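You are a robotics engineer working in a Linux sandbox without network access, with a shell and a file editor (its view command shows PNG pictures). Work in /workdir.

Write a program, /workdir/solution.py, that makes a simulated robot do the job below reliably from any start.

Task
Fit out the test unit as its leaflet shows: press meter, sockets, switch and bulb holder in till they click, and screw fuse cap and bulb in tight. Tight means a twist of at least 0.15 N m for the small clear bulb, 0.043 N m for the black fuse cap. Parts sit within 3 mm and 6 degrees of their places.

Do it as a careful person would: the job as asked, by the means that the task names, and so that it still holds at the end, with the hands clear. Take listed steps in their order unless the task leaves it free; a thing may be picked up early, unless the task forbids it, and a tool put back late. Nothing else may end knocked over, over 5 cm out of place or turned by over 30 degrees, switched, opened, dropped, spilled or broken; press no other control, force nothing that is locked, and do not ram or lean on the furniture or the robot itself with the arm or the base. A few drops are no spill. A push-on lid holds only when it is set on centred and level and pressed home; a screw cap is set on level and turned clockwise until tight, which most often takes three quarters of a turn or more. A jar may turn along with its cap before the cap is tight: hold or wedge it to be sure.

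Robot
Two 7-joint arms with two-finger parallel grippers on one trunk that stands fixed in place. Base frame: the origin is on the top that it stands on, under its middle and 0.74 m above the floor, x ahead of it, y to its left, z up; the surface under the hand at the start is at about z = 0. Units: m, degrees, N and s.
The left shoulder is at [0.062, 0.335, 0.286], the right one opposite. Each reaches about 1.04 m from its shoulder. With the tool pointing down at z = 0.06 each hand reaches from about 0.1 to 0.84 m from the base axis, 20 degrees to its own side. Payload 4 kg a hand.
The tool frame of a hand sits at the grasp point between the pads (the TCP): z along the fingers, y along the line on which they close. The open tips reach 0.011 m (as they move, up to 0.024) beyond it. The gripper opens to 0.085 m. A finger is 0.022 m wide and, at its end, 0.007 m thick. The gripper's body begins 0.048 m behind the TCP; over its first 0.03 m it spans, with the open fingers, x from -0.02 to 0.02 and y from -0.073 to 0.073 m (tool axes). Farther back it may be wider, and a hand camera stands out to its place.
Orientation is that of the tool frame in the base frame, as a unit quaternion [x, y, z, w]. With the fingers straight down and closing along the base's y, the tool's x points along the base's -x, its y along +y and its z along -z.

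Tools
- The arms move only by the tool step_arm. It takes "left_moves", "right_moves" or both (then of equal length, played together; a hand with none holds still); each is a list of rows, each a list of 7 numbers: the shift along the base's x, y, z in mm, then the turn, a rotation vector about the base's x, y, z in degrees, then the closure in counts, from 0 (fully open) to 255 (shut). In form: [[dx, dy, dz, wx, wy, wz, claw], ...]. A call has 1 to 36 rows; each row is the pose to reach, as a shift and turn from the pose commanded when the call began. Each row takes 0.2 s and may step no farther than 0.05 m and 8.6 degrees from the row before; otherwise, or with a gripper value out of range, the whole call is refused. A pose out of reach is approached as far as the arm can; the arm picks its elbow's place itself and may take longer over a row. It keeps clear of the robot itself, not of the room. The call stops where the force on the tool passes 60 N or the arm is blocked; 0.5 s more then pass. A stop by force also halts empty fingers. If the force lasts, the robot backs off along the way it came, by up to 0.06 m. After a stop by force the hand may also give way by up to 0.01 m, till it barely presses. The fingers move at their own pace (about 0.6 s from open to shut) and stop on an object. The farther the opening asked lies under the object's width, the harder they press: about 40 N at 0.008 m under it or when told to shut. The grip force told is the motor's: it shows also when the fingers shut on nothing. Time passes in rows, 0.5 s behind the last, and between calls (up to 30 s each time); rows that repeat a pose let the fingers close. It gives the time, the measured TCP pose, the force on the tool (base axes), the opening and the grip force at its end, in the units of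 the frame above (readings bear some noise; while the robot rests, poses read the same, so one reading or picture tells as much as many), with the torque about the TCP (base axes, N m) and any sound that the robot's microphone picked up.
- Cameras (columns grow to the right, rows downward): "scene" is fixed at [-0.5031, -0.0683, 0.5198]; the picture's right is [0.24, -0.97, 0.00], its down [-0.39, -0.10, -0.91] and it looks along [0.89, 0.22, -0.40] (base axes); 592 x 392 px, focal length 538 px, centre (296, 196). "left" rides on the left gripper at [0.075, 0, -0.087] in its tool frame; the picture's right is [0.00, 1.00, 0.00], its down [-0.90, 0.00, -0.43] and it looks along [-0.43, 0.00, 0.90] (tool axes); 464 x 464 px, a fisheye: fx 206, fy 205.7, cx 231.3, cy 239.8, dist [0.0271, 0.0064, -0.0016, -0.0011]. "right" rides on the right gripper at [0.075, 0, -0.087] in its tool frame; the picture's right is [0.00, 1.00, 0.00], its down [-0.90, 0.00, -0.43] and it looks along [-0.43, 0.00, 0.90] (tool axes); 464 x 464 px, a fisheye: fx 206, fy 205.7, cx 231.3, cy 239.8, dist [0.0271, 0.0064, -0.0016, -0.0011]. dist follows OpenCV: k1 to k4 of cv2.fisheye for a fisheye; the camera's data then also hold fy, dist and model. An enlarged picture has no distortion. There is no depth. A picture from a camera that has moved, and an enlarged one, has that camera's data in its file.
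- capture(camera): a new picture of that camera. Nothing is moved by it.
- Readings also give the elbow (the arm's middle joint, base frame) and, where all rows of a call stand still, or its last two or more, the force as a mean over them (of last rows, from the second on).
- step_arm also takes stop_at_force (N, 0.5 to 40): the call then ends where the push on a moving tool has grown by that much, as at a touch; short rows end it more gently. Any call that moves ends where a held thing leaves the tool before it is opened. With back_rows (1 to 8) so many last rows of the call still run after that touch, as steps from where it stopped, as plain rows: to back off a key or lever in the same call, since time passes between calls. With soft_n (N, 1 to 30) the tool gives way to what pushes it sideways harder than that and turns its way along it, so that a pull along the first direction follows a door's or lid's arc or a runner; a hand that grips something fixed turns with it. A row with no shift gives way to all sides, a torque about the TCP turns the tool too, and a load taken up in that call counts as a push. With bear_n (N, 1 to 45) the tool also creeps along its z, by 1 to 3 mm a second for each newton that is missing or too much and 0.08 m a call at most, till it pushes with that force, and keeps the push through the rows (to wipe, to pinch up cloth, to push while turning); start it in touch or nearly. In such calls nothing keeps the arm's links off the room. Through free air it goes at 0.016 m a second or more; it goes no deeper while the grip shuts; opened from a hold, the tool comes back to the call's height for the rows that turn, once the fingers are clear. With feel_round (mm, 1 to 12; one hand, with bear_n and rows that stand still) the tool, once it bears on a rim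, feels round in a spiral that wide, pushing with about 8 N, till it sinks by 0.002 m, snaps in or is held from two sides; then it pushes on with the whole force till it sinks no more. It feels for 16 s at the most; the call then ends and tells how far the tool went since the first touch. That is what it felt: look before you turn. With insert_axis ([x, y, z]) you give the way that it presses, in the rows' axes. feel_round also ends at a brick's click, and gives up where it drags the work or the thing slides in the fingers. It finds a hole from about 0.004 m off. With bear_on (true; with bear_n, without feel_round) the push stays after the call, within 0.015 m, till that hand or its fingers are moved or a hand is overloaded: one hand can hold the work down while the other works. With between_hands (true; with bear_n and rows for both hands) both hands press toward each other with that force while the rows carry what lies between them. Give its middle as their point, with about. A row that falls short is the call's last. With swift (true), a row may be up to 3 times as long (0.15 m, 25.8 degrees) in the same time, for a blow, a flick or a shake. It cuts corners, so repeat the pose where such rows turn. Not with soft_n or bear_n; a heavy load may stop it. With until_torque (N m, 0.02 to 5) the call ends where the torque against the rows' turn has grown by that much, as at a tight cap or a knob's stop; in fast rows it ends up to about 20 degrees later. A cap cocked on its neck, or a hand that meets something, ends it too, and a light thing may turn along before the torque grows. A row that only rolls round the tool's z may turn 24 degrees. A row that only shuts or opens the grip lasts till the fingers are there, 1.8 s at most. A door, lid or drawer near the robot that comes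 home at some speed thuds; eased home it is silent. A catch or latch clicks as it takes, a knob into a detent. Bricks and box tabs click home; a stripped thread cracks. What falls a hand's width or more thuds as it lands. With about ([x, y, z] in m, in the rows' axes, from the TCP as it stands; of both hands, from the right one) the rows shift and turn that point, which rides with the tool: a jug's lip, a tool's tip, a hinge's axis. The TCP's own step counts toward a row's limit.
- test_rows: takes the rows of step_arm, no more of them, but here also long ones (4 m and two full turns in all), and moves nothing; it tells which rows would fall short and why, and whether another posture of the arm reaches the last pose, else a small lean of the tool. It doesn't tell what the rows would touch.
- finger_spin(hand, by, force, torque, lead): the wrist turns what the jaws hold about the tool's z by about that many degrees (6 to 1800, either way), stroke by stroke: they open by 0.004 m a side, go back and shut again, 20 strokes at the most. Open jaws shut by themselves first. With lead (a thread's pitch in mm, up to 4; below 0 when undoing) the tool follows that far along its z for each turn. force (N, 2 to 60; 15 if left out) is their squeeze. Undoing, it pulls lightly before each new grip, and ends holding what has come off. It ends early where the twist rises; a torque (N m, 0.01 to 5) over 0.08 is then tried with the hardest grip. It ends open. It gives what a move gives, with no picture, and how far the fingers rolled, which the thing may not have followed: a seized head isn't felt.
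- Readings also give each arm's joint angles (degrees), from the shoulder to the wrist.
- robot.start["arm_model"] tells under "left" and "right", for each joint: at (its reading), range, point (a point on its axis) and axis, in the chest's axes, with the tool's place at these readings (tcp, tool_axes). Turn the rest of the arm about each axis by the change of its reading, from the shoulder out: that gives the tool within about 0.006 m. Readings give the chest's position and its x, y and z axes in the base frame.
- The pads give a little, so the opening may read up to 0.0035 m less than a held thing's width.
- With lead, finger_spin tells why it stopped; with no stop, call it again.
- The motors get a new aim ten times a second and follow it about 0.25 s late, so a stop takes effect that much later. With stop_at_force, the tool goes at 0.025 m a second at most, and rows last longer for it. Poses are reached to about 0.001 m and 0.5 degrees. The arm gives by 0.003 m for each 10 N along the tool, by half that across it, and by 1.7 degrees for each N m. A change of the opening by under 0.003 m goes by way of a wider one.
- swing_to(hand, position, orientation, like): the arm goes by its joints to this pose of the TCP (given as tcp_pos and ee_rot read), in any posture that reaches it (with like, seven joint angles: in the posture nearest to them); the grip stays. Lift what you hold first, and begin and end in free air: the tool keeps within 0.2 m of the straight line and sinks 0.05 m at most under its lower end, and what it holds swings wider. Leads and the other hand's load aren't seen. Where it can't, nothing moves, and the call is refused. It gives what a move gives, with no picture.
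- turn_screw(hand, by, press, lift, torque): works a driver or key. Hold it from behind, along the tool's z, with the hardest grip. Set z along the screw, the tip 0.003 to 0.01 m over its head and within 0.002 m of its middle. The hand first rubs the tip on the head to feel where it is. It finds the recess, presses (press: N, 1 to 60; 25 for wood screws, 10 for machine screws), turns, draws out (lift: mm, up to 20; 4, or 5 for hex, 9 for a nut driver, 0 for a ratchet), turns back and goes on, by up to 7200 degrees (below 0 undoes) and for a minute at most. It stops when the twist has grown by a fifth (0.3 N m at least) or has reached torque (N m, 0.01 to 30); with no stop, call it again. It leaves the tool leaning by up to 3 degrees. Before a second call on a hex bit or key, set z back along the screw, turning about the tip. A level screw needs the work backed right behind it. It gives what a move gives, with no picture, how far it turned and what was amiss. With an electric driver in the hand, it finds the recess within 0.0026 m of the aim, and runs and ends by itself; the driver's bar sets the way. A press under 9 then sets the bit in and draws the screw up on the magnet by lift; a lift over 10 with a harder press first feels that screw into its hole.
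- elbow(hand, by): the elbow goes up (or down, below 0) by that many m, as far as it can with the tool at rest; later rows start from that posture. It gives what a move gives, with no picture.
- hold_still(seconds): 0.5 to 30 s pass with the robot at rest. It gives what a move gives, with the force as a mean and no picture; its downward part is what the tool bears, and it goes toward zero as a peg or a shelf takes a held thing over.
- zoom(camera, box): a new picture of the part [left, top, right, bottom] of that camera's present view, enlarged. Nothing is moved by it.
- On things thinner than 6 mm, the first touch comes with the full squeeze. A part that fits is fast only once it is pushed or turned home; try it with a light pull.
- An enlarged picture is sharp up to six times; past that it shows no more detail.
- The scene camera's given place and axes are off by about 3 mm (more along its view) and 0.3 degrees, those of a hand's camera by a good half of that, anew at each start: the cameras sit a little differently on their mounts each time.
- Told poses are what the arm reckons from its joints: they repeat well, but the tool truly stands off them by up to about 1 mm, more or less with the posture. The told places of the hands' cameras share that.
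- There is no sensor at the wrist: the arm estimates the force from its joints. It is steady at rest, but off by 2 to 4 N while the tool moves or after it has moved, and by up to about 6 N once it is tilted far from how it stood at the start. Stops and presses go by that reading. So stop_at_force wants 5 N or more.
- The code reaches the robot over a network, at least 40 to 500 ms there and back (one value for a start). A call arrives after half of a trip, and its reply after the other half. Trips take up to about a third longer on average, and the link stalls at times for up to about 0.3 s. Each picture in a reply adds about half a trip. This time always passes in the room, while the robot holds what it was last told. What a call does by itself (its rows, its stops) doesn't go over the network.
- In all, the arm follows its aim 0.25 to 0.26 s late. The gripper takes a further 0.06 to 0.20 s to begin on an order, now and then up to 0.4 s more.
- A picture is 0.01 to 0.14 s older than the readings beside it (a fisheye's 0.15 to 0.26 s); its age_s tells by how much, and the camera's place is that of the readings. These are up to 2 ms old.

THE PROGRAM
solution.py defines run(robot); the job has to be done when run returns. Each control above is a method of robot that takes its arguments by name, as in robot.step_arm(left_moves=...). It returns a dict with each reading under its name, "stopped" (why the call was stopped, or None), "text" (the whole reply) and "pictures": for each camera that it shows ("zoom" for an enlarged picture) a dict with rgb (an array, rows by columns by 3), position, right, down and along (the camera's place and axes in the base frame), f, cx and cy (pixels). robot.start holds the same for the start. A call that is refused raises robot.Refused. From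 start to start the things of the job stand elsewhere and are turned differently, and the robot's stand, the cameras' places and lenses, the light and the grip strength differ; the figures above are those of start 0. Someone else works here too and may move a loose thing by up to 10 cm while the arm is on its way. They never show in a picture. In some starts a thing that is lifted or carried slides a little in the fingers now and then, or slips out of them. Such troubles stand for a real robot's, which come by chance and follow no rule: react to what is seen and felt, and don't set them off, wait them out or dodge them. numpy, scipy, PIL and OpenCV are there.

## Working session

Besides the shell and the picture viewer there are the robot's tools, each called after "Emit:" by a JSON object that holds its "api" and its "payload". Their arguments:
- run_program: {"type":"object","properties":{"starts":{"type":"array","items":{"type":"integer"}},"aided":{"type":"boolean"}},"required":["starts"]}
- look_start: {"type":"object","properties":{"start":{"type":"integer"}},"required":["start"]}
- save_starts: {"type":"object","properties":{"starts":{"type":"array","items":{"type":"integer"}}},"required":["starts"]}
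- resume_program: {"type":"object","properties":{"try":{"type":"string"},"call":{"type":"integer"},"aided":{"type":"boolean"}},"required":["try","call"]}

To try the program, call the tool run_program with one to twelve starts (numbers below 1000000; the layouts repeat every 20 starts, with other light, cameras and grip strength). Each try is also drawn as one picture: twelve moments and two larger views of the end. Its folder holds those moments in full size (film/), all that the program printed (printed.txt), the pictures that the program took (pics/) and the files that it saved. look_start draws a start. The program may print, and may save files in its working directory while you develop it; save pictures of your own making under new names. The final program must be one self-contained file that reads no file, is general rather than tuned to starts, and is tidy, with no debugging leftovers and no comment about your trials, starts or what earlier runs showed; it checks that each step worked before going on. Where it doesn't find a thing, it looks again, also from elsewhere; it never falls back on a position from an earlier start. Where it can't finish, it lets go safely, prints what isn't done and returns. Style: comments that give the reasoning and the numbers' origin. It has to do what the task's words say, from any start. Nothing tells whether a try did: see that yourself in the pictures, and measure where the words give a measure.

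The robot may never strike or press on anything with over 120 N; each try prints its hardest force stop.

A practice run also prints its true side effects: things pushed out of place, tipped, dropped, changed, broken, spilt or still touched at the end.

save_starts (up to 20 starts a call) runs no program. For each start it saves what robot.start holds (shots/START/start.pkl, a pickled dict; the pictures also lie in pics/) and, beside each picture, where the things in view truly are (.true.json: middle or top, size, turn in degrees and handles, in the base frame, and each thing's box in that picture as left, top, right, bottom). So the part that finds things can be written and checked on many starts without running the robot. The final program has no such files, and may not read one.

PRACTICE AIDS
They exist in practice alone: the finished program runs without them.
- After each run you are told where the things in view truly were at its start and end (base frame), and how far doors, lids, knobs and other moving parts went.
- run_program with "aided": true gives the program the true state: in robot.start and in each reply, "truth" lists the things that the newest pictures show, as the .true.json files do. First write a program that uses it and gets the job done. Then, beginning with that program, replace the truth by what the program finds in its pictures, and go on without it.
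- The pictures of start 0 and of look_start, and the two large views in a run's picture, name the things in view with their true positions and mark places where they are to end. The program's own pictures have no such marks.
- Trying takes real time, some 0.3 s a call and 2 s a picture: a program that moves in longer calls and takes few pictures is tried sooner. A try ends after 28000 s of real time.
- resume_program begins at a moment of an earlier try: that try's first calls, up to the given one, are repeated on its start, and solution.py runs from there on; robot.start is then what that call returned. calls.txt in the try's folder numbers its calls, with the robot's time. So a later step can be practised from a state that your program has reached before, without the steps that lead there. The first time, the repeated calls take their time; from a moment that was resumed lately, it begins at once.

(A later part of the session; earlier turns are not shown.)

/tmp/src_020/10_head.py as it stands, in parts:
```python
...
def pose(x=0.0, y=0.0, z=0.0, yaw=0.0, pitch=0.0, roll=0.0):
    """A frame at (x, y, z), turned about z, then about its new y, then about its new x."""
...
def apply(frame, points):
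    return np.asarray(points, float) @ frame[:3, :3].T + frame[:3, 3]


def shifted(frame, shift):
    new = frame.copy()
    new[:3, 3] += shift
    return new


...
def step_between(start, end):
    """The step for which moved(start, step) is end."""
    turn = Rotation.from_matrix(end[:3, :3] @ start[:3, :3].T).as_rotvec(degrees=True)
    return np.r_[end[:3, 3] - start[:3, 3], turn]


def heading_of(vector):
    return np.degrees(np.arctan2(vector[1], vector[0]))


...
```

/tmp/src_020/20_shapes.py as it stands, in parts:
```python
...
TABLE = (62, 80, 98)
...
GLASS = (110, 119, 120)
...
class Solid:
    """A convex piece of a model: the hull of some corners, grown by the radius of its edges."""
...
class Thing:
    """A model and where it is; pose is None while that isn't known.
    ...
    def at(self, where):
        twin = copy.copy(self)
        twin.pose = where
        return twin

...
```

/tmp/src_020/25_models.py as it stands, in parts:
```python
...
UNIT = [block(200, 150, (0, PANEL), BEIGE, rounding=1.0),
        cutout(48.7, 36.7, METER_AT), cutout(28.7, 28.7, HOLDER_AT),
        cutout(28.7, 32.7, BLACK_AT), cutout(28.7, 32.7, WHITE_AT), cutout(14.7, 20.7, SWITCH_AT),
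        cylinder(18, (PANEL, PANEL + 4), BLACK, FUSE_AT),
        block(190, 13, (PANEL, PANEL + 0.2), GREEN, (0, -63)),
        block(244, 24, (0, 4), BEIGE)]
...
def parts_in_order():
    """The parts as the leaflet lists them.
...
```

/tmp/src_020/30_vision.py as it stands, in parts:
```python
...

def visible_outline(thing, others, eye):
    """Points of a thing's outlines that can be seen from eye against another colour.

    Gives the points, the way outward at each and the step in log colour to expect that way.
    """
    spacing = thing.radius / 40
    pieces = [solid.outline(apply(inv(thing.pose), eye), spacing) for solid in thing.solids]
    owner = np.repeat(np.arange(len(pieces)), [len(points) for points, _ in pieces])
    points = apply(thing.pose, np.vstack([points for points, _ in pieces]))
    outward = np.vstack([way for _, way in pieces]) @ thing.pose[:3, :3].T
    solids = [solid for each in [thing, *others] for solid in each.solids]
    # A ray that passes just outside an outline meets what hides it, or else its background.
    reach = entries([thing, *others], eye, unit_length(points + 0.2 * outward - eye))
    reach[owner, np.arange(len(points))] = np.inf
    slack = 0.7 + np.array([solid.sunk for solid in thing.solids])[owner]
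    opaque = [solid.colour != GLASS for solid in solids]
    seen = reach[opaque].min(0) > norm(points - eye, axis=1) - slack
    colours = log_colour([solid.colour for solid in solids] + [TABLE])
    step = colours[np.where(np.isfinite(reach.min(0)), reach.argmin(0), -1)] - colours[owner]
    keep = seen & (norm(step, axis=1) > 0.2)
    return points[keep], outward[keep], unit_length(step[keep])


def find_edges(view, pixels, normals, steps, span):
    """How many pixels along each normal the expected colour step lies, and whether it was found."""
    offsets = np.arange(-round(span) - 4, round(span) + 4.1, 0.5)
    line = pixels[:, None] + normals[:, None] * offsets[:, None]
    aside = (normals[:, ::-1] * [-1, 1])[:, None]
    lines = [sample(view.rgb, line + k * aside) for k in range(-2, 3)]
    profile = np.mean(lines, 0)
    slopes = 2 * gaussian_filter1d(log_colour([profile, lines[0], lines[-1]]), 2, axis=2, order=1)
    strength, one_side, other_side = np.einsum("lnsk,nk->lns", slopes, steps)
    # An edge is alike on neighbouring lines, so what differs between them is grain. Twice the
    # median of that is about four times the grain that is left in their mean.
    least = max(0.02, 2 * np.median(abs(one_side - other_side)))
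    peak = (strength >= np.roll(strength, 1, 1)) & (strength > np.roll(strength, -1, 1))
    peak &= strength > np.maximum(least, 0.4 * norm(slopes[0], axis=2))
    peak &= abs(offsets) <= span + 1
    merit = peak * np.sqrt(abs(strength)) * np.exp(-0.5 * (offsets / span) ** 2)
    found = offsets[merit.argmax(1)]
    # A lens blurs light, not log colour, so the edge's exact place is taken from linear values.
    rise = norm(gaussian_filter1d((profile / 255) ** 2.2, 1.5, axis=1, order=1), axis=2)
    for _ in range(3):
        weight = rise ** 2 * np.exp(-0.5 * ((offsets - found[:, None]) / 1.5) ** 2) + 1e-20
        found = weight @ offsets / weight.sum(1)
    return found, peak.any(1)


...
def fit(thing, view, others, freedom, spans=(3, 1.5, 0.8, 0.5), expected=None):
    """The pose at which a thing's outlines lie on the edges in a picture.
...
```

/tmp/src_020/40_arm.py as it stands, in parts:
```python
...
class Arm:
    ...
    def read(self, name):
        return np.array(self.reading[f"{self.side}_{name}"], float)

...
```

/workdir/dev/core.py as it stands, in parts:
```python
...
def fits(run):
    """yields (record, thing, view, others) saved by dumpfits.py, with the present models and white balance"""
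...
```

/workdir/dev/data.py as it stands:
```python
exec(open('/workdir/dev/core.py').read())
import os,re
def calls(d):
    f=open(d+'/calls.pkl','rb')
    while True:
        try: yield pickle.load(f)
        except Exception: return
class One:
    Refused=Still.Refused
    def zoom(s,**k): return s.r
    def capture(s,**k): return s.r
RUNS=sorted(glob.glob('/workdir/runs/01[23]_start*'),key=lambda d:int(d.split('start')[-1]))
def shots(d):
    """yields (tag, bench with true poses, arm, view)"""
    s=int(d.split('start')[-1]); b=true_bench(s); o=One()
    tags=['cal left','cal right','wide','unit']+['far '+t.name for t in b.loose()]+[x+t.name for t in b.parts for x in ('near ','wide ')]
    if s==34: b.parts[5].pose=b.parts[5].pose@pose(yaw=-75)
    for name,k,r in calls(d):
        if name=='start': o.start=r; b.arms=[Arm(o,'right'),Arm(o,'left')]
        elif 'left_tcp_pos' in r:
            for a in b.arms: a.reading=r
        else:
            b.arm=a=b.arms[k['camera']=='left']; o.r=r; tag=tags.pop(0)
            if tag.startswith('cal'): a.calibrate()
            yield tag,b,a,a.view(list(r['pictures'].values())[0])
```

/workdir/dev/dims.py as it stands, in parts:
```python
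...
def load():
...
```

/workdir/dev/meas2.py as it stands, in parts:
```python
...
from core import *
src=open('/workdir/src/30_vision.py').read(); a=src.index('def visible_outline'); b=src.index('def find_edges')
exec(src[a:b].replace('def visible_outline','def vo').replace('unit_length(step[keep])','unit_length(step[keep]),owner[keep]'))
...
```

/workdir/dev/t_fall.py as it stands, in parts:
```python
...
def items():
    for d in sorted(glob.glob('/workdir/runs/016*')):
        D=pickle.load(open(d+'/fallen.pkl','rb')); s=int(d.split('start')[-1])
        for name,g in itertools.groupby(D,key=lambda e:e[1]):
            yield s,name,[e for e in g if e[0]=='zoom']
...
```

```bash
cd /workdir; cat dev/pics.py dev/replay.py; python - <<'E'
import pickle
def calls(run):
    f=open(f'runs/{run}/calls.pkl','rb'); out=[]
    while True:
        try: out.append(pickle.load(f))
        except EOFError: return out
c=calls('020_start154')
for i in (226,227,252,253): print(i,c[i][2]['text'][-900:],'\n')
E
python dev/pics.py 020_start159 287 290 293 295
```

```text
# pics.py run call... : the pictures of these calls side by side
exec(open('/workdir/dev/data.py').read())
want=[int(a) for a in sys.argv[2:]]; ims=[]
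for n,(name,k,r) in enumerate(calls('/workdir/runs/'+sys.argv[1])):
    if n in want: ims.append(np.ascontiguousarray(list(r['pictures'].values())[0]['rgb'][...,::-1]).astype(np.uint8))
    if n>=max(want): break
grid(ims,4,sc=.7)
# replay.py run call... : re-runs the run's own solution.py on its recorded replies; draws the best fits made at these calls
import sys,pickle,glob,numpy as np,cv2
d='/workdir/runs/'+sys.argv[1]; want=[int(a) for a in sys.argv[2:]]
C={}; exec(open('/workdir/dev/data.py').read(),C)
G={}; exec(compile(open(d+'/solution.py').read(),d+'/solution.py','exec'),G); G['_Rec'].out='/tmp/replay.log'; open('/tmp/replay.log','w')
class Done(BaseException): pass
class Replay:
    class Refused(Exception): pass
    def __init__(s): s.it=C['calls'](d); s.start=next(s.it)[2]
    def __getattr__(s,name):
        def call(**k):
            if G['_Rec'].n>max(want): raise Done()
            n,_,r=next(s.it); assert n==name,(n,name,G['_Rec'].n)
            if isinstance(r,str): raise s.Refused(r)
            return r
        return call
best={}; f0=G['fit']
def fit(t,v,o,*a,**k):
    r=f0(t,v,o,*a,**k); n=G['_Rec'].n
    if n in want and r[-1]>=best.get(n,(-1,))[0]: best[n]=(r[-1],v,t.at(r[0]),[x.at(x.pose) for x in o])
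    if DUMP and not v.fisheye and sys._getframe(1).f_code.co_name=='refine' and r[-1]>.35: keep.append((t.name,r[0],dict(v.__dict__,rgb=v.rgb.astype(np.uint8)),[(x.name,x.pose,round(2*abs(x.solids[0].corners[:,1]).min()) if x.name=='hand' else 0) for x in o]))
    return r
import os
DUMP=os.environ.get('DUMP'); keep=[]
G['fit']=fit
try: G['run'](Replay(),False)
except Done: pass
if DUMP: pickle.dump(keep,open(f'/tmp/keep_{sys.argv[1]}.pkl','wb')); sys.exit()
C['visible_outline']=G['visible_outline']
C['grid']([C['draw'](v,[t],o,f'{n} {t.name} {s:.2f}') for n,(s,v,t,o) in best.items()],3)
226 eft_ee_rot: [0.924, -0.383, -0.005, 0.0]
left_wrist_force: [0.2, 0.8, -0.6]
left_moment: [0.12, 0.13, 0.16]
left_gripper_width: 0.0384
left_gripper_force: 32.9
left_joint angles: [72.3, 29.8, 12.9, 111.7, -10.4, 40.1, -8.0]
left_elbow: [0.1292, 0.1312, 0.6499]
right_tcp_pos: [0.2191, -0.1399, 0.8762]
right_ee_rot: [0.765, 0.358, 0.484, -0.229]
right_wrist_force: [-0.2, -1.7, 1.0]
right_moment: [-0.29, -0.2, 0.28]
right_gripper_width: 0.0288
right_gripper_force: 0.0
right_joint angles: [49.5, -11.7, 1.4, 21.5, -1.9, 105.4, 0.4]
right_elbow: [0.009, -0.398, 0.6981]
left joints allow a turn about the tool's z of: [260.0, -200.0]
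chest position: [0.0001, -0.0001, 0.2858]
chest axes: [[1.0, 0.0, 0.0], [0.0, 1.0, 0.0], [0.0, 0.0, 1.0]]
stopped in row 7 (left hand): the force on the tool changed by as much as was asked; the commanded pose now lies on the row's line, as far along as the tool got 

227 88]
left_moment: [0.17, 0.12, -0.09]
left_gripper_width: 0.0384
left_gripper_force: 33.3
left_joint angles: [71.8, 29.4, 12.8, 113.0, -11.7, 38.5, -11.0]
left_elbow: [0.1301, 0.1351, 0.652]
right_tcp_pos: [0.2191, -0.1399, 0.8762]
right_ee_rot: [0.765, 0.358, 0.484, -0.229]
right_wrist_force: [-0.1, -2.0, 0.6]
right_mean force: [0.1, -1.69, 0.61]
right_moment: [-0.3, -0.27, 0.27]
right_gripper_width: 0.0288
right_gripper_force: 0.0
right_joint angles: [49.5, -11.8, 1.4, 21.5, -1.9, 105.4, 0.4]
right_elbow: [0.008, -0.3991, 0.6979]
left joints allow a turn about the tool's z of: [260.0, -200.0]
the left tool went since the first touch: [-0.0009, 0.0018, -0.0015]
chest position: [0.0001, -0.0001, 0.2858]
chest axes: [[1.0, 0.0, 0.0], [0.0, 1.0, 0.0], [0.0, 0.0, 1.0]]
stopped in row 4 (left hand): it sank and bears again, or is held from two sides; the commanded pose is now the measured one 

252 e_rot: [0.924, -0.383, -0.004, -0.003]
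left_wrist_force: [-0.1, 1.8, -1.7]
left_moment: [-0.19, -0.02, 0.33]
left_gripper_width: 0.0389
left_gripper_force: 34.8
left_joint angles: [67.5, 29.8, 6.1, 111.2, -4.9, 39.8, -13.6]
left_elbow: [0.1449, 0.138, 0.651]
right_tcp_pos: [0.2191, -0.1399, 0.8762]
right_ee_rot: [0.765, 0.358, 0.484, -0.229]
right_wrist_force: [-0.5, 1.1, 0.7]
right_moment: [-0.56, -0.47, 0.17]
right_gripper_width: 0.0288
right_gripper_force: 0.0
right_joint angles: [49.4, -11.7, 1.4, 21.5, -1.9, 105.4, 0.4]
right_elbow: [0.0078, -0.3979, 0.6981]
left joints allow a turn about the tool's z of: [260.0, -200.0]
chest position: [0.0001, -0.0001, 0.2858]
chest axes: [[1.0, 0.0, 0.0], [0.0, 1.0, 0.0], [0.0, 0.0, 1.0]]
stopped in row 8 (left hand): the force on the tool changed by as much as was asked; the commanded pose now lies on the row's line, as far along as the tool got 

253 moment: [0.1, 0.06, 0.19]
left_gripper_width: 0.0389
left_gripper_force: 34.1
left_joint angles: [67.4, 30.9, 5.7, 112.2, -5.1, 37.6, -13.4]
left_elbow: [0.148, 0.132, 0.6461]
right_tcp_pos: [0.2191, -0.1399, 0.8762]
right_ee_rot: [0.765, 0.358, 0.484, -0.229]
right_wrist_force: [-0.4, 1.9, 0.8]
right_mean force: [-0.53, 1.43, 0.79]
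right_moment: [-0.56, -0.36, 0.13]
right_gripper_width: 0.0288
right_gripper_force: 0.1
right_joint angles: [49.4, -11.7, 1.4, 21.5, -1.9, 105.4, 0.4]
right_elbow: [0.0078, -0.3979, 0.6981]
left joints allow a turn about the tool's z of: [260.0, -210.0]
the left tool went since the first touch: [-0.0005, 0.0003, -0.0008]
chest position: [0.0001, -0.0001, 0.2858]
chest axes: [[1.0, 0.0, 0.0], [0.0, 1.0, 0.0], [0.0, 0.0, 1.0]]
heard: snap
stopped in row 4 (left hand): it sank and bears again, or is held from two sides; the commanded pose is now the measured one 
```

View /workdir/view/a.png

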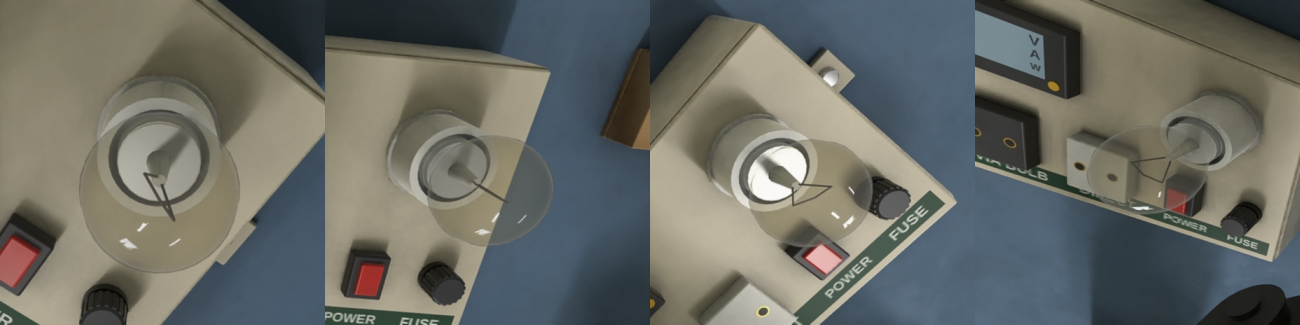

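```bash
cd /workdir; for d in runs/01[789]_* runs/020_*; do n=$(grep -n "finger_spin.*'torque': 0.3" $d/log.txt | tail -1 | cut -d: -f1); [ -n "$n" ] && echo "$(basename $d) $(tail -n +$n $d/log.txt | grep 'refine bulb ' | head -3 | sed -E 's/.*refine bulb //; s/true.*//; s/ +/ /g' | tr '\n' '|')"; done; cat dev/dumpfits.py; cat dev/core.py; cat dev/t_unit.py
```

```text
017_start29 True 0.74 [ 0.7 0.2 0.6 -0.2 0. 0.2] |
017_start30 True 0.66 [ 1.4 0.3 0.4 -0.2 0.1 -0.1] |
017_start45 True 0.54 [ 0.2 0.8 1. -0. -0. 0.2] |
017_start48 True 0.58 [-0.1 0.7 0.2 0. -0.2 -0. ] |
017_start54 True 0.56 [ 0.1 1.1 -0.2 0. 0.1 -0. ] |
017_start56 True 0.52 [ 0.5 -0.1 1. 0. -0. 0.3] |True 0.50 [ 0.1 1.9 -0.8 -0. 0. -2.2] |True 0.65 [ 0.2 0.8 0.6 -0. 0. 0.1] |
017_start59 True 0.68 [ 1. 0.4 0.7 -0.2 0.1 -0.3] |
017_start63 False 0.38 [0. 0. 0. 0. 0. 0.] |True 0.58 [ 0.7 -0. 0.4 -0.2 -0.2 -0. ] |
017_start66 True 0.56 [-0.1 0.5 0.3 0.1 0. 0.1] |
017_start72 True 0.60 [ 0.2 0.2 -0. 0. 0.1 0.2] |
017_start80 True 0.57 [ 0.8 0.3 -0. 0.1 0.2 -0.1] |
018_start81 True 0.69 [-0.6 0.2 0.5 0. -0.2 -0. ] |
018_start82 True 0.56 [-0.7 0.1 -0.3 0.2 -0.1 0. ] |
018_start83 True 0.72 [ 0.3 -0. 0.8 -0.1 -0. 0. ] |
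018_start84 True 0.53 [-0.3 -0.2 -0.1 0.1 -0.1 0. ] |
018_start87 True 0.68 [ 0.2 0.1 1. 0.1 -0.1 0.2] |
018_start89 True 0.58 [-0.9 -0.1 -0.2 0. -0.2 0.1] |
018_start91 False 0.40 [0. 0. 0. 0. 0. 0.] |True 0.65 [-0.5 -2.1 -0.8 -0.1 0.1 0. ] |
018_start93 True 0.72 [-1.1 0.1 -1.1 0.2 0.1 0.1] |
018_start96 True 0.62 [-0.4 0.1 -0.3 0.3 -0. -0. ] |
018_start97 True 0.48 [-0.5 -0. -0.3 0.1 -0.1 0. ] |
018_start98 True 0.72 [ 0.2 0. 0.8 -0.1 -0.1 0. ] |
019_start100 True 0.76 [ 0.1 0. 1.1 0. -0.1 0.1] |
019_start105 False 0.45 [0. 0. 0. 0. 0. 0.] |True 0.58 [-1. -2.4 -0.6 -0.1 0. 0.1] |True 0.58 [ 0.6 0.7 0.2 0.1 -0.2 0.2] |
019_start106 True 0.70 [ 2.1 2.1 0.6 -0.1 0. 0.4] |True 0.67 [-1.8 -0.8 0.2 -0.1 0.2 0.1] |
019_start110 True 0.70 [ 0.8 -0.2 0.2 0.1 -0.2 0. ] |
019_start119 True 0.51 [-0.9 0.3 -0.1 0.1 -0. -0. ] |
019_start123 True 0.65 [ 0.4 0.3 1. -0.1 -0.1 -0.2] |
019_start127 True 0.71 [ 0.2 0.1 0.8 -0. -0. 0.2] |
019_start136 True 0.60 [-0.7 -0. -0.6 0.2 -0.1 0.1] |
019_start95 True 0.89 [-0.8 0.6 -0.5 0.1 -0.2 -0.2] |
020_start140 True 0.70 [ 0.3 0.3 0.9 -0.1 -0.1 -0.2] |
020_start143 True 0.76 [ 2.2 2. 1.1 -0.2 -0.1 0.3] |True 0.66 [-0.8 -0.5 -0.3 -0. 0.1 0.2] |
020_start145 True 0.58 [ 0.3 -0.7 -0.3 -0.1 -0.1 0.2] |
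020_start147 True 0.67 [ 0.3 0.3 0.8 -0.1 0. -0.3] |
020_start148 True 0.53 [ 0.1 -0.1 0.2 -0.1 -0.1 -0.1] |
020_start152 True 0.75 [-0.1 0.4 0.7 -0. -0.1 -0.2] |
020_start153 True 0.76 [ 0.1 0.1 1.2 0. -0.1 -0. ] |
020_start154 True 0.58 [-0.1 -0.1 0.3 0.2 -0.1 0.1] |
020_start155 True 0.51 [-0.2 0.3 -0.2 0.2 -0. 0. ] |
020_start156 True 0.67 [ 0.1 0.2 0.8 -0. -0.1 0.1] |
020_start158 True 0.70 [ 2. 1.9 1. -0.1 -0. -0.2] |True 0.62 [ 0.3 -0.2 0.3 -0.1 -0.1 0.2] |
020_start159 False 0.38 [0. 0. 0. 0. 0. 0.] |True 0.62 [-2.6 -0.6 -0.5 -0.1 0.1 0. ] |False 0.41 [0. 0. 0. 0. 0. 0.] |
# dumpfits.py run... : replays each run's own solution and pickles the inputs of every fit made by refine / measure_held / calibrate
import sys,pickle,numpy as np
def calls(d):
    f=open(d+'/calls.pkl','rb')
    while True:
        try: yield pickle.load(f)
        except Exception: return
for run in sys.argv[1:]:
    d='/workdir/runs/'+run
    G={}; exec(compile(open(d+'/solution.py').read(),d+'/solution.py','exec'),G); G['_Rec'].out='/dev/null'; G['print']=lambda *a,**k:None
    class Replay:
        class Refused(Exception): pass
        def __init__(s): s.it=calls(d); s.start=next(s.it)[2]
        def __getattr__(s,name):
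            def call(**k):
                n,_,r=next(s.it); assert n==name,(n,name,G['_Rec'].n)
                if isinstance(r,str): raise s.Refused(r)
                return r
            return call
    f0=G['fit']; keep=[]; pics={}
    def fit(t,v,o,*a,**k):
        r=f0(t,v,o,*a,**k); fr=sys._getframe(1); who=fr.f_code.co_name
        if who=='<genexpr>': who=fr.f_back.f_code.co_name
        if who in('refine','measure_held'):
            n=G['_Rec'].n
            if n not in pics: pics[n]=dict(v.__dict__,rgb=v.rgb.astype(np.uint8))
            keep.append(dict(n=n,who=who,name=t.name,pose=t.pose,a=a,k=k,res=tuple(r),view=pics[n],truth=G['_Rec'].truth,others=[(x.name,x.pose,round(2*abs(x.solids[0].corners[:,1]).min()) if x.name=='hand' else 0) for x in o]))
        return r
    G['fit']=fit
    try: G['run'](Replay(),False)
    except Exception as e: print('ended',repr(e))
    pickle.dump(keep,open(f'/tmp/fits_{run}.pkl','wb')); print(run,len(keep),flush=True)
import glob,pickle,sys
for _f in sorted(glob.glob('/workdir/src/[1-8]*.py')): exec(compile(open(_f).read(),_f,'exec'))
def told(c):
    T=np.eye(4); T[:3,3]=np.array(c['position'])*1000; T[:3,:3]=Rotation.from_matrix(np.stack([c['right'],c['down'],c['along']],1)).as_matrix(); return T
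def mkview(c,mount=(0,)*6): return View(c,told(c)@moved(np.eye(4),np.array(mount,float)))
def tcp(c):
    T=np.eye(4); T[:3,3]=c['p']*1000; T[:3,:3]=c['R']; return T
def draw(view,things,others=(),text=''):
    im=(255*(view.rgb[...,::-1]/255.)**.7).astype(np.uint8).copy()
    for t in things:
        P,_,_=visible_outline(t,[o for o in [*things,*others] if o is not t],view.eye)
        for p in view.project(P): cv2.circle(im,tuple(np.round(p*8).astype(int).tolist()),5,(0,255,0),-1,cv2.LINE_AA,3)
    cv2.putText(im,text,(3,12),0,.45,(0,255,255),1)
    return im
def grid(ims,n,out='/workdir/view/a.png',sc=1):
    ims=[cv2.resize(i,None,fx=sc,fy=sc,interpolation=cv2.INTER_AREA) for i in ims]
    while len(ims)%n: ims.append(ims[0]*0)
    cv2.imwrite(out,np.vstack([np.hstack(ims[i:i+n]) for i in range(0,len(ims),n)]))
def short(T): return np.round(np.r_[T[:3,3],Rotation.from_matrix(T[:3,:3]).as_euler('ZYX',degrees=True)],2).tolist()
np.set_printoptions(suppress=True,linewidth=200,precision=2)

import json,time
NAMES={'panel meter':'meter','black socket module':'black socket','white socket module':'white socket','red switch module':'switch','black fuse cap':'fuse cap','white bulb holder':'bulb holder','small clear bulb':'bulb','bulb stand':'stand','test unit leaflet':'leaflet'}
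def truth_of(s):
    T={}
    for c in ('scene','right','left'):
        for t in json.load(open(f'/workdir/shots/{s%20}/pics/000_{c}.true.json'))['things']:
            if t['name'] in NAMES: T[NAMES[t['name']]]=t
    if s%20==14: T['bulb holder']=dict(centre=[-.061,-.146,.019],yaw=0,tilt=0)
    return T
class Still:
    class Refused(Exception): pass
    def __init__(s,start): s.start=pickle.load(open(f'/workdir/shots/{start}/start.pkl','rb'))
def true_bench(s):
    b=Bench(Still(s%20)); T=truth_of(s)
    for t in b.loose():
        d=T[t.name]; c=1000*np.array(d['centre'])
        t.pose=t.resting(pose(*c,d['yaw'],d['tilt'])@pose(*-t.centre))
    if s%20==5: p=b.parts[6]; p.pose=p.resting(pose(372,-32,0,-21.6,77))
    b.unit.pose=b.stand.pose@pose(-225,-60)
    d=T['leaflet']; c=1000*np.array(d['centre']); b.leaflet.pose=pose(*c[:2],0,d['yaw'])@pose(y=-96)
    rear=apply(inv(b.unit.pose)@b.leaflet.pose,b.leaflet.corners)[:,1].max(); b.wall.pose=b.unit.pose@pose(y=rear)
    return b
def grabbed(run):
    """yields (record, bench, patches) saved by grab.py, rebuilt with the present sources"""
    for o in pickle.load(open(f'/tmp/grab_{run}.pkl','rb')):
        b=Bench(Still(int(run.split('start')[-1])%20)); b.bare=o['bare']; b.arm=b.arms[o['arm']]
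        for t in (b.unit,b.stand,b.leaflet,b.wall,*b.parts): t.pose=o['poses'].get(t.name)
        for p,f in zip(b.parts,o['fitted']): p.fitted=f
        for a,(r,m) in zip(b.arms,o['arms']): a.reading,a.mount=r,m
        P=[]
        for v,c,reach,cell in o['patches']:
            w=View.__new__(View); w.__dict__=v; P.append(Patch(w,b.scenery(),c,reach,cell))
        yield o,b,P
_MODELS={t.name:t for t in [Thing('unit',UNIT),Thing('stand',STAND),*parts_in_order(),TRUNK]}
def fits(run):
    """yields (record, thing, view, others) saved by dumpfits.py, with the present models and white balance"""
    o=Still(0); o.start=pickle.load(open(f'/workdir/runs/{run}/calls.pkl','rb'))[2]; b=Bench(o)
    M=dict(_MODELS,**{t.name:t for t in (b.leaflet,b.wall,b.table)})
    for e in pickle.load(open(f'/tmp/fits_{run}.pkl','rb')):
        L=itertools.cycle(LINKS); others=[(hand_model(w) if n=='hand' else next(L) if n=='link' else M[n]).at(P) for n,P,w in e['others']]
        v=View.__new__(View); v.__dict__.update(e['view']); hands=[x for x in others if x.name=='hand']
        k=int(np.argmin([norm(h.pose[:3,3]-v.eye) for h in hands])); e['hand']=hands[k].pose; e['arm']=k
        v.rgb=np.maximum((np.float32(v.rgb)+TOE)*np.float32(b.arms[k].gains)-TOE,0)
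        yield e,M[e['name']].at(e['pose']),v,others
# calibration, unit and leaflet with the present sources on recorded pictures
exec(open('/workdir/dev/data.py').read())
for d in sorted(sum((glob.glob(f'/workdir/runs/{r}_*') for r in sys.argv[1:]),[])):
    s=int(d.split('start')[-1]); T=true_bench(s); o=One(); pics=[]
    for name,k,r in calls(d):
        if name=='start': o.start=r; b=Bench(o)
        elif isinstance(r,str): continue
        elif 'left_tcp_pos' in r:
            for a in b.arms: a.reading=r
        else:
            pics.append(r)
            if len(pics)<3: o.r=r; b.arms[k['camera']=='left'].calibrate()
            if len(pics)==4: break
    o.capture=lambda **k:pics[2]; o.zoom=lambda **k:pics[3]
    ok=b.find_unit(); old=[np.array(l.split('[')[1].strip(' ]\n').split(),float)[:3] for l in open(d+'/log.txt') if ' mount ' in l]
    new=[step_between(a.told_mount,a.mount)[:3] for a in b.arms[::-1]]
    print(s,ok,'mount change',(np.array(new)-old).ravel().round(1),'unit',step_between(T.unit.pose,b.unit.pose)[[0,1,2,5]].round(1),'leaflet',step_between(T.leaflet.pose,b.leaflet.pose)[[0,1,5]].round(),flush=True)
```

```bash
cd /workdir; export OMP_NUM_THREADS=1 OPENBLAS_NUM_THREADS=1; ls /tmp/fits_* | wc -l; ls /tmp/fits_* | tr '\n' ' '; (python dev/dumpfits.py 020_start154 020_start143 020_start158 020_start140 020_start145 020_start147 > /tmp/d1.log 2>&1 &  python dev/dumpfits.py 020_start159 020_start148 020_start152 020_start153 020_start155 020_start156 > /tmp/d2.log 2>&1; wait); cat /tmp/d1.log /tmp/d2.log
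```

```text
20
/tmp/fits_015_start58.pkl /tmp/fits_017_start29.pkl /tmp/fits_017_start30.pkl /tmp/fits_017_start45.pkl /tmp/fits_017_start48.pkl /tmp/fits_017_start54.pkl /tmp/fits_017_start59.pkl /tmp/fits_017_start63.pkl /tmp/fits_018_start81.pkl /tmp/fits_018_start82.pkl /tmp/fits_018_start83.pkl /tmp/fits_018_start84.pkl /tmp/fits_018_start87.pkl /tmp/fits_018_start89.pkl /tmp/fits_018_start91.pkl /tmp/fits_018_start93.pkl /tmp/fits_018_start95.pkl /tmp/fits_018_start96.pkl /tmp/fits_018_start97.pkl /tmp/fits_018_start98.pkl 
Still running in the background as job /tmp/bash_jobs.1000/022bd5421b8c (pid 8947).
```

```bash
sleep 200; cat /tmp/d1.log /tmp/d2.log; ps aux | grep dumpfits | head -3
```

```text
020_start154 114
020_start143 108
020_start158 115
020_start140 93
020_start145 128
020_start159 106
020_start148 91
020_start152 107
020_start153 86
020_start155 101
agent     8980  0.0  0.0   4320  2640 ?        S    02:20   0:00 grep dumpfits
```

```bash
cd /workdir; export OMP_NUM_THREADS=1 OPENBLAS_NUM_THREADS=1; cat > dev/t_check.py <<'E'
# the final check on recorded pictures: unit alone versus unit with its fitted parts
exec(open('/workdir/dev/core.py').read())
import os
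PARTS={p.name:p for p in parts_in_order()}
def seated(p): return [Solid(apply(p.seat,s.corners),s.colour,s.rounding) for s in p.solids]
SEATED={n:seated(p) for n,p in PARTS.items()}
res={}
for f in sorted(glob.glob('/tmp/fits_01[78]*.pkl')+glob.glob('/tmp/fits_020*.pkl')):
    run=f[10:-4]; L=list(fits(run))
    for (e,t,v,o),(e2,t2,v2,o2) in zip(L,L[1:]):
        if t.name!='unit' or t2.name not in PARTS or e2['who']!='refine': continue
        if norm(step_between(e['res'][0]@PARTS[t2.name].seat,t2.pose))>.01: continue
        done=[x.name for x in o if x.name in PARTS and x.name!=t2.name and norm(step_between(t.pose@PARTS[x.name].seat,x.pose)[:3])<8]
        for var in 'AB':
            if var=='A': m=fit(t,v,o,*e['a'],**e['k'])
            else: m=fit(Thing('unit',UNIT+sum((SEATED[n] for n in done),[]),t.pose),v,[x for x in o if x.name not in done],*e['a'],**e['k'])
            seat=m.where@PARTS[t2.name].seat
            exp=pose(*seat[:3,3],heading_of(seat[:3,0]))
            m2=fit(t2.at(seat),v2,[x.at(m.where) if x.name=='unit' else x for x in o2],*e2['a'][:2],exp)
            res.setdefault((t2.name,var),[]).append([m.share,m2.share,*step_between(seat,m2.where)[:3]])
for (n,var),r in res.items():
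    r=np.array(r); d=norm(r[:,2:],axis=1)
    print(n,var,len(r),'unit share',np.percentile(r[:,0],[0,10,50]),'part share',np.percentile(r[:,1],[0,10,50]),'off',np.percentile(d,[50,90,100]))
E
sleep 60; python dev/t_check.py
```

```text
meter A 31 unit share [0.79 0.86 0.91] part share [0.88 0.88 0.99] off [0.68 1.11 2.33]
meter B 31 unit share [0.79 0.86 0.91] part share [0.88 0.88 0.99] off [0.68 1.11 2.33]
black socket A 31 unit share [0.82 0.85 0.9 ] part share [0.83 0.85 0.96] off [0.7  1.09 1.19]
black socket B 31 unit share [0.82 0.86 0.93] part share [0.83 0.84 0.96] off [0.72 1.08 1.18]
white socket A 31 unit share [0.78 0.86 0.95] part share [0.88 0.93 0.99] off [0.92 1.68 1.89]
white socket B 31 unit share [0.88 0.9  0.97] part share [0.88 0.93 0.99] off [0.63 1.3  1.48]
switch A 31 unit share [0.83 0.87 0.93] part share [0.71 0.76 0.87] off [0.88 1.47 2.01]
switch B 31 unit share [0.88 0.91 0.93] part share [0.71 0.76 0.88] off [0.89 1.56 2.1 ]
fuse cap A 30 unit share [0.73 0.79 0.93] part share [0.9  0.93 0.97] off [0.44 0.99 1.59]
fuse cap B 30 unit share [0.81 0.84 0.91] part share [0.92 0.94 0.98] off [0.45 0.79 1.58]
bulb holder A 30 unit share [0.75 0.82 0.9 ] part share [0.82 0.84 0.89] off [0.95 1.28 1.71]
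bulb holder B 30 unit share [0.84 0.86 0.92] part share [0.82 0.84 0.9 ] off [0.76 1.22 1.63]
bulb A 36 unit share [0.72 0.76 0.87] part share [0.38 0.49 0.62] off [0.85 1.97 3.12]
bulb B 36 unit share [0.83 0.85 0.89] part share [0.38 0.5  0.62] off [0.6  0.9  1.74]
```

```bash
cd /workdir; export OMP_NUM_THREADS=1 OPENBLAS_NUM_THREADS=1; cat > dev/t_bring.py <<'E'
# the hole's place before insertion: unit alone versus unit with its fitted parts, against where the tool ended
exec(open('/workdir/dev/data.py').read())
PARTS={p.name:p for p in parts_in_order()}
def seated(p): return [Solid(apply(p.seat,s.corners),s.colour,s.rounding) for s in p.solids]
SEATED={n:seated(p) for n,p in PARTS.items()}
res={}
for f in sorted(glob.glob('/tmp/fits_01[78]*.pkl')+glob.glob('/tmp/fits_020*.pkl')):
    run=f[10:-4]; L=list(fits(run)); C=[(n,k,{a:b for a,b in r.items() if a!='pictures'} if not isinstance(r,str) else r) for n,k,r in calls('/workdir/runs/'+run)]
    for (e0,t0,_,_),(e,t,v,o) in zip(L,L[1:]):
        if t.name!='unit' or e0['who']!='measure_held' or e['n']!=e0['n']+1: continue
        firm=[x for x in L if x[0]['n']==e0['n']][0][0]['res'][0]
        done=[x.name for x in o if x.name in PARTS and x.name!=t0.name and norm(step_between(t.pose@PARTS[x.name].seat,x.pose)[:3])<8]
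        a=fit(t,v,o,*e['a'],**e['k'])
        rest=[x for x in o if x.name not in done]; whole=Thing('unit',UNIT+sum((SEATED[n] for n in done),[]),t.pose)
        b=fit(whole,v,rest,*e['a'],**e['k'])
        c=fit(whole,v,rest+[t0.at(firm)],*e['a'],**e['k'])
        side=('right','left')[e['arm']]; n=e['n']+2
        feel='feel_round' in C[n+1][1]
        end=1000*np.array(C[n+1+feel][2][side+'_tcp_pos'])[:2]
        off=e['hand'][:2,3]-firm[:2,3]
        R=e['hand'][:2,:2].T
        errs=[R@((m.where@PARTS[t0.name].perch)[:2,3]+off-end) for m in (a,b,c)]
        res.setdefault(t0.name,[]).append(np.r_[np.ravel(errs),a.share,b.share,c.share])
        if feel or norm(errs[0]-errs[2])>.7: print(run,t0.name,feel,*errs,round(a.share,2),round(b.share,2),round(c.share,2))
for n,r in res.items():
    r=np.array(r); print(n,len(r),'mean',r.mean(0),'sd',r.std(0)[:6],'min share',r.min(0)[6:])
E
python dev/t_bring.py
```

```text
017_start45 bulb holder False [-0.32 -0.06] [-0.94  0.3 ] [-0.94  0.32] 0.7 0.79 0.87
017_start45 bulb False [-0.46 -0.12] [-1.25 -0.13] [-1.25 -0.13] 0.81 0.87 0.91
017_start48 bulb False [0.34 0.93] [-0.49  0.51] [-0.48  0.51] 0.84 0.85 0.87
017_start59 bulb holder True [1.32 0.71] [1.19 0.75] [1.19 0.76] 0.67 0.64 0.94
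018_start81 bulb holder True [0.44 0.42] [0.36 0.33] [0.37 0.33] 0.72 0.67 0.89
020_start143 bulb holder True [ 0.28 -0.31] [ 0.09 -0.19] [ 0.05 -0.21] 0.56 0.6 0.88
020_start145 black socket False [ 0.73 -0.02] [ 0.01 -0.  ] [0. 0.] 0.62 0.66 0.78
020_start145 bulb holder False [-0.74  2.39] [ 1.24 -0.03] [ 1.25 -0.08] 0.67 0.8 0.91
020_start145 bulb False [-0.57  0.07] [-1.46  0.07] [-1.46  0.07] 0.82 0.88 0.92
020_start147 switch True [-2.27  0.59] [-2.28  0.54] [-2.28  0.54] 0.83 0.91 0.94
020_start148 bulb False [0.15 0.21] [-0.7  -0.18] [-0.7  -0.17] 0.79 0.84 0.86
020_start154 black socket False [ 0.82 -0.05] [ 0.09 -0.18] [ 0.1  -0.17] 0.73 0.74 0.9
020_start154 bulb holder True [2.08 1.3 ] [1.88 1.35] [1.88 1.37] 0.66 0.68 0.92
020_start154 bulb holder True [ 0.62 -0.24] [ 0.36 -0.15] [ 0.35 -0.16] 0.65 0.68 0.91
020_start156 meter True [ 0.77 -0.27] [ 0.77 -0.27] [ 0.75 -0.25] 0.8 0.8 0.93
020_start158 switch True [-1.82 -0.55] [ 0.13 -0.52] [ 0.13 -0.52] 0.75 0.89 0.92
020_start159 bulb holder True [1.29 0.31] [1.16 0.4 ] [1.14 0.4 ] 0.59 0.6 0.91
meter 31 mean [0.47 0.08 0.47 0.08 0.48 0.09 0.77 0.77 0.9 ] sd [0.35 0.33 0.35 0.33 0.36 0.33] min share [0.73 0.73 0.84]
black socket 31 mean [ 0.31 -0.07  0.03 -0.04  0.04 -0.04  0.74  0.79  0.92] sd [0.43 0.41 0.37 0.39 0.37 0.39] min share [0.62 0.66 0.78]
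white socket 31 mean [0.16 0.21 0.2  0.12 0.2  0.12 0.76 0.83 0.96] sd [0.49 0.32 0.44 0.29 0.44 0.29] min share [0.65 0.76 0.87]
switch 31 mean [ 0.16 -0.09  0.21 -0.08  0.21 -0.08  0.86  0.89  0.94] sd [1.13 0.33 1.08 0.33 1.07 0.33] min share [0.75 0.82 0.89]
fuse cap 30 mean [0.21 0.19 0.19 0.05 0.19 0.05 0.81 0.86 0.88] sd [0.74 0.85 0.78 0.81 0.78 0.81] min share [0.62 0.74 0.79]
bulb holder 31 mean [0.33 0.17 0.29 0.18 0.28 0.18 0.75 0.78 0.94] sd [0.6  0.59 0.6  0.43 0.6  0.43] min share [0.56 0.59 0.87]
bulb 30 mean [ 0.09  0.22 -0.25  0.16 -0.25  0.16  0.85  0.87  0.92] sd [0.51 0.77 0.57 0.74 0.57 0.74] min share [0.68 0.77 0.83]
```

```bash
cd /workdir; export OMP_NUM_THREADS=1 OPENBLAS_NUM_THREADS=1; cat > /tmp/t_glass.py <<'E'
exec(open('/workdir/dev/core.py').read())
import inspect
src=open('/workdir/src/30_vision.py').read()
a=src.index('def visible_outline'); b=src.index('def find_edges')
exec(src[a:b].replace("[solid.colour for solid in solids] + [TABLE]","[CLEAR if solid.colour==GLASS else solid.colour for solid in solids] + [TABLE]"))
res={}
for f in sorted(glob.glob('/tmp/fits_01[78]*.pkl')+glob.glob('/tmp/fits_020*.pkl')):
    run=f[10:-4]; seen=set()
    for e,t,v,o in fits(run):
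        if t.name not in('bulb','fuse cap') or e['n'] in seen: continue
        seen.add(e['n'])
        kind='held' if e['who']!='refine' else 'seat' if t.pose[2,3]>30 else 'table'
        for CLEAR in (GLASS,(118,118,114),(112,112,105),(105,105,100),(100,100,92)):
            m=fit(t,v,o,*e['a'],**e['k'])
            w=shifted(t.pose,[12,9,0]); c=fit(t.at(w),v,o,*e['a'][:2])
            res.setdefault((t.name,kind,CLEAR),[]).append([m.share,c.share])
for k,r in sorted(res.items()):
    r=np.array(r); print(k,len(r),np.percentile(r[:,0],[0,5,10,50]),'chance',np.percentile(r[:,1],[50,90,100]))
E
python /tmp/t_glass.py
```

```text
('bulb', 'held', (100, 100, 92)) 45 [0.19 0.49 0.53 0.65] chance [0.1  0.19 0.26]
('bulb', 'held', (105, 105, 100)) 45 [0.2  0.52 0.53 0.68] chance [0.11 0.19 0.28]
('bulb', 'held', (110, 119, 120)) 45 [0.2  0.37 0.41 0.65] chance [0.09 0.18 0.24]
('bulb', 'held', (112, 112, 105)) 45 [0.21 0.51 0.52 0.67] chance [0.1  0.19 0.29]
('bulb', 'held', (118, 118, 114)) 45 [0.32 0.5  0.53 0.68] chance [0.1  0.19 0.29]
('bulb', 'seat', (100, 100, 92)) 39 [0.56 0.59 0.7  0.85] chance [0.12 0.17 0.2 ]
('bulb', 'seat', (105, 105, 100)) 39 [0.61 0.63 0.7  0.84] chance [0.11 0.16 0.19]
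('bulb', 'seat', (110, 119, 120)) 39 [0.38 0.39 0.51 0.63] chance [0.09 0.15 0.17]
('bulb', 'seat', (112, 112, 105)) 39 [0.57 0.6  0.65 0.81] chance [0.11 0.17 0.19]
('bulb', 'seat', (118, 118, 114)) 39 [0.59 0.63 0.64 0.73] chance [0.1  0.16 0.19]
('bulb', 'table', (100, 100, 92)) 152 [0.56 0.63 0.66 0.77] chance [0.11 0.18 0.29]
('bulb', 'table', (105, 105, 100)) 152 [0.55 0.63 0.65 0.78] chance [0.11 0.18 0.3 ]
('bulb', 'table', (110, 119, 120)) 152 [0.38 0.61 0.63 0.76] chance [0.1  0.16 0.27]
('bulb', 'table', (112, 112, 105)) 152 [0.56 0.62 0.65 0.77] chance [0.11 0.18 0.3 ]
('bulb', 'table', (118, 118, 114)) 152 [0.43 0.59 0.66 0.77] chance [0.11 0.17 0.35]
('fuse cap', 'held', (100, 100, 92)) 51 [0.46 0.6  0.61 0.74] chance [0.24 0.36 0.54]
('fuse cap', 'held', (105, 105, 100)) 51 [0.48 0.6  0.62 0.74] chance [0.24 0.35 0.54]
('fuse cap', 'held', (110, 119, 120)) 51 [0.44 0.6  0.62 0.77] chance [0.25 0.35 0.51]
('fuse cap', 'held', (112, 112, 105)) 51 [0.45 0.61 0.62 0.75] chance [0.24 0.36 0.54]
('fuse cap', 'held', (118, 118, 114)) 51 [0.45 0.61 0.63 0.74] chance [0.24 0.36 0.54]
('fuse cap', 'seat', (100, 100, 92)) 42 [0.53 0.64 0.67 0.97] chance [0.05 0.18 0.39]
('fuse cap', 'seat', (105, 105, 100)) 42 [0.56 0.64 0.67 0.97] chance [0.05 0.18 0.39]
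('fuse cap', 'seat', (110, 119, 120)) 42 [0.58 0.64 0.66 0.97] chance [0.05 0.2  0.36]
('fuse cap', 'seat', (112, 112, 105)) 42 [0.56 0.64 0.67 0.97] chance [0.05 0.19 0.37]
('fuse cap', 'seat', (118, 118, 114)) 42 [0.56 0.65 0.67 0.97] chance [0.05 0.2  0.35]
('fuse cap', 'table', (100, 100, 92)) 151 [0.57 0.68 0.73 0.86] chance [0.13 0.24 0.37]
('fuse cap', 'table', (105, 105, 100)) 151 [0.57 0.68 0.73 0.87] chance [0.13 0.23 0.37]
('fuse cap', 'table', (110, 119, 120)) 151 [0.6  0.69 0.73 0.82] chance [0.14 0.22 0.37]
('fuse cap', 'table', (112, 112, 105)) 151 [0.57 0.68 0.73 0.86] chance [0.14 0.23 0.37]
('fuse cap', 'table', (118, 118, 114)) 151 [0.57 0.68 0.73 0.86] chance [0.14 0.23 0.37]
```

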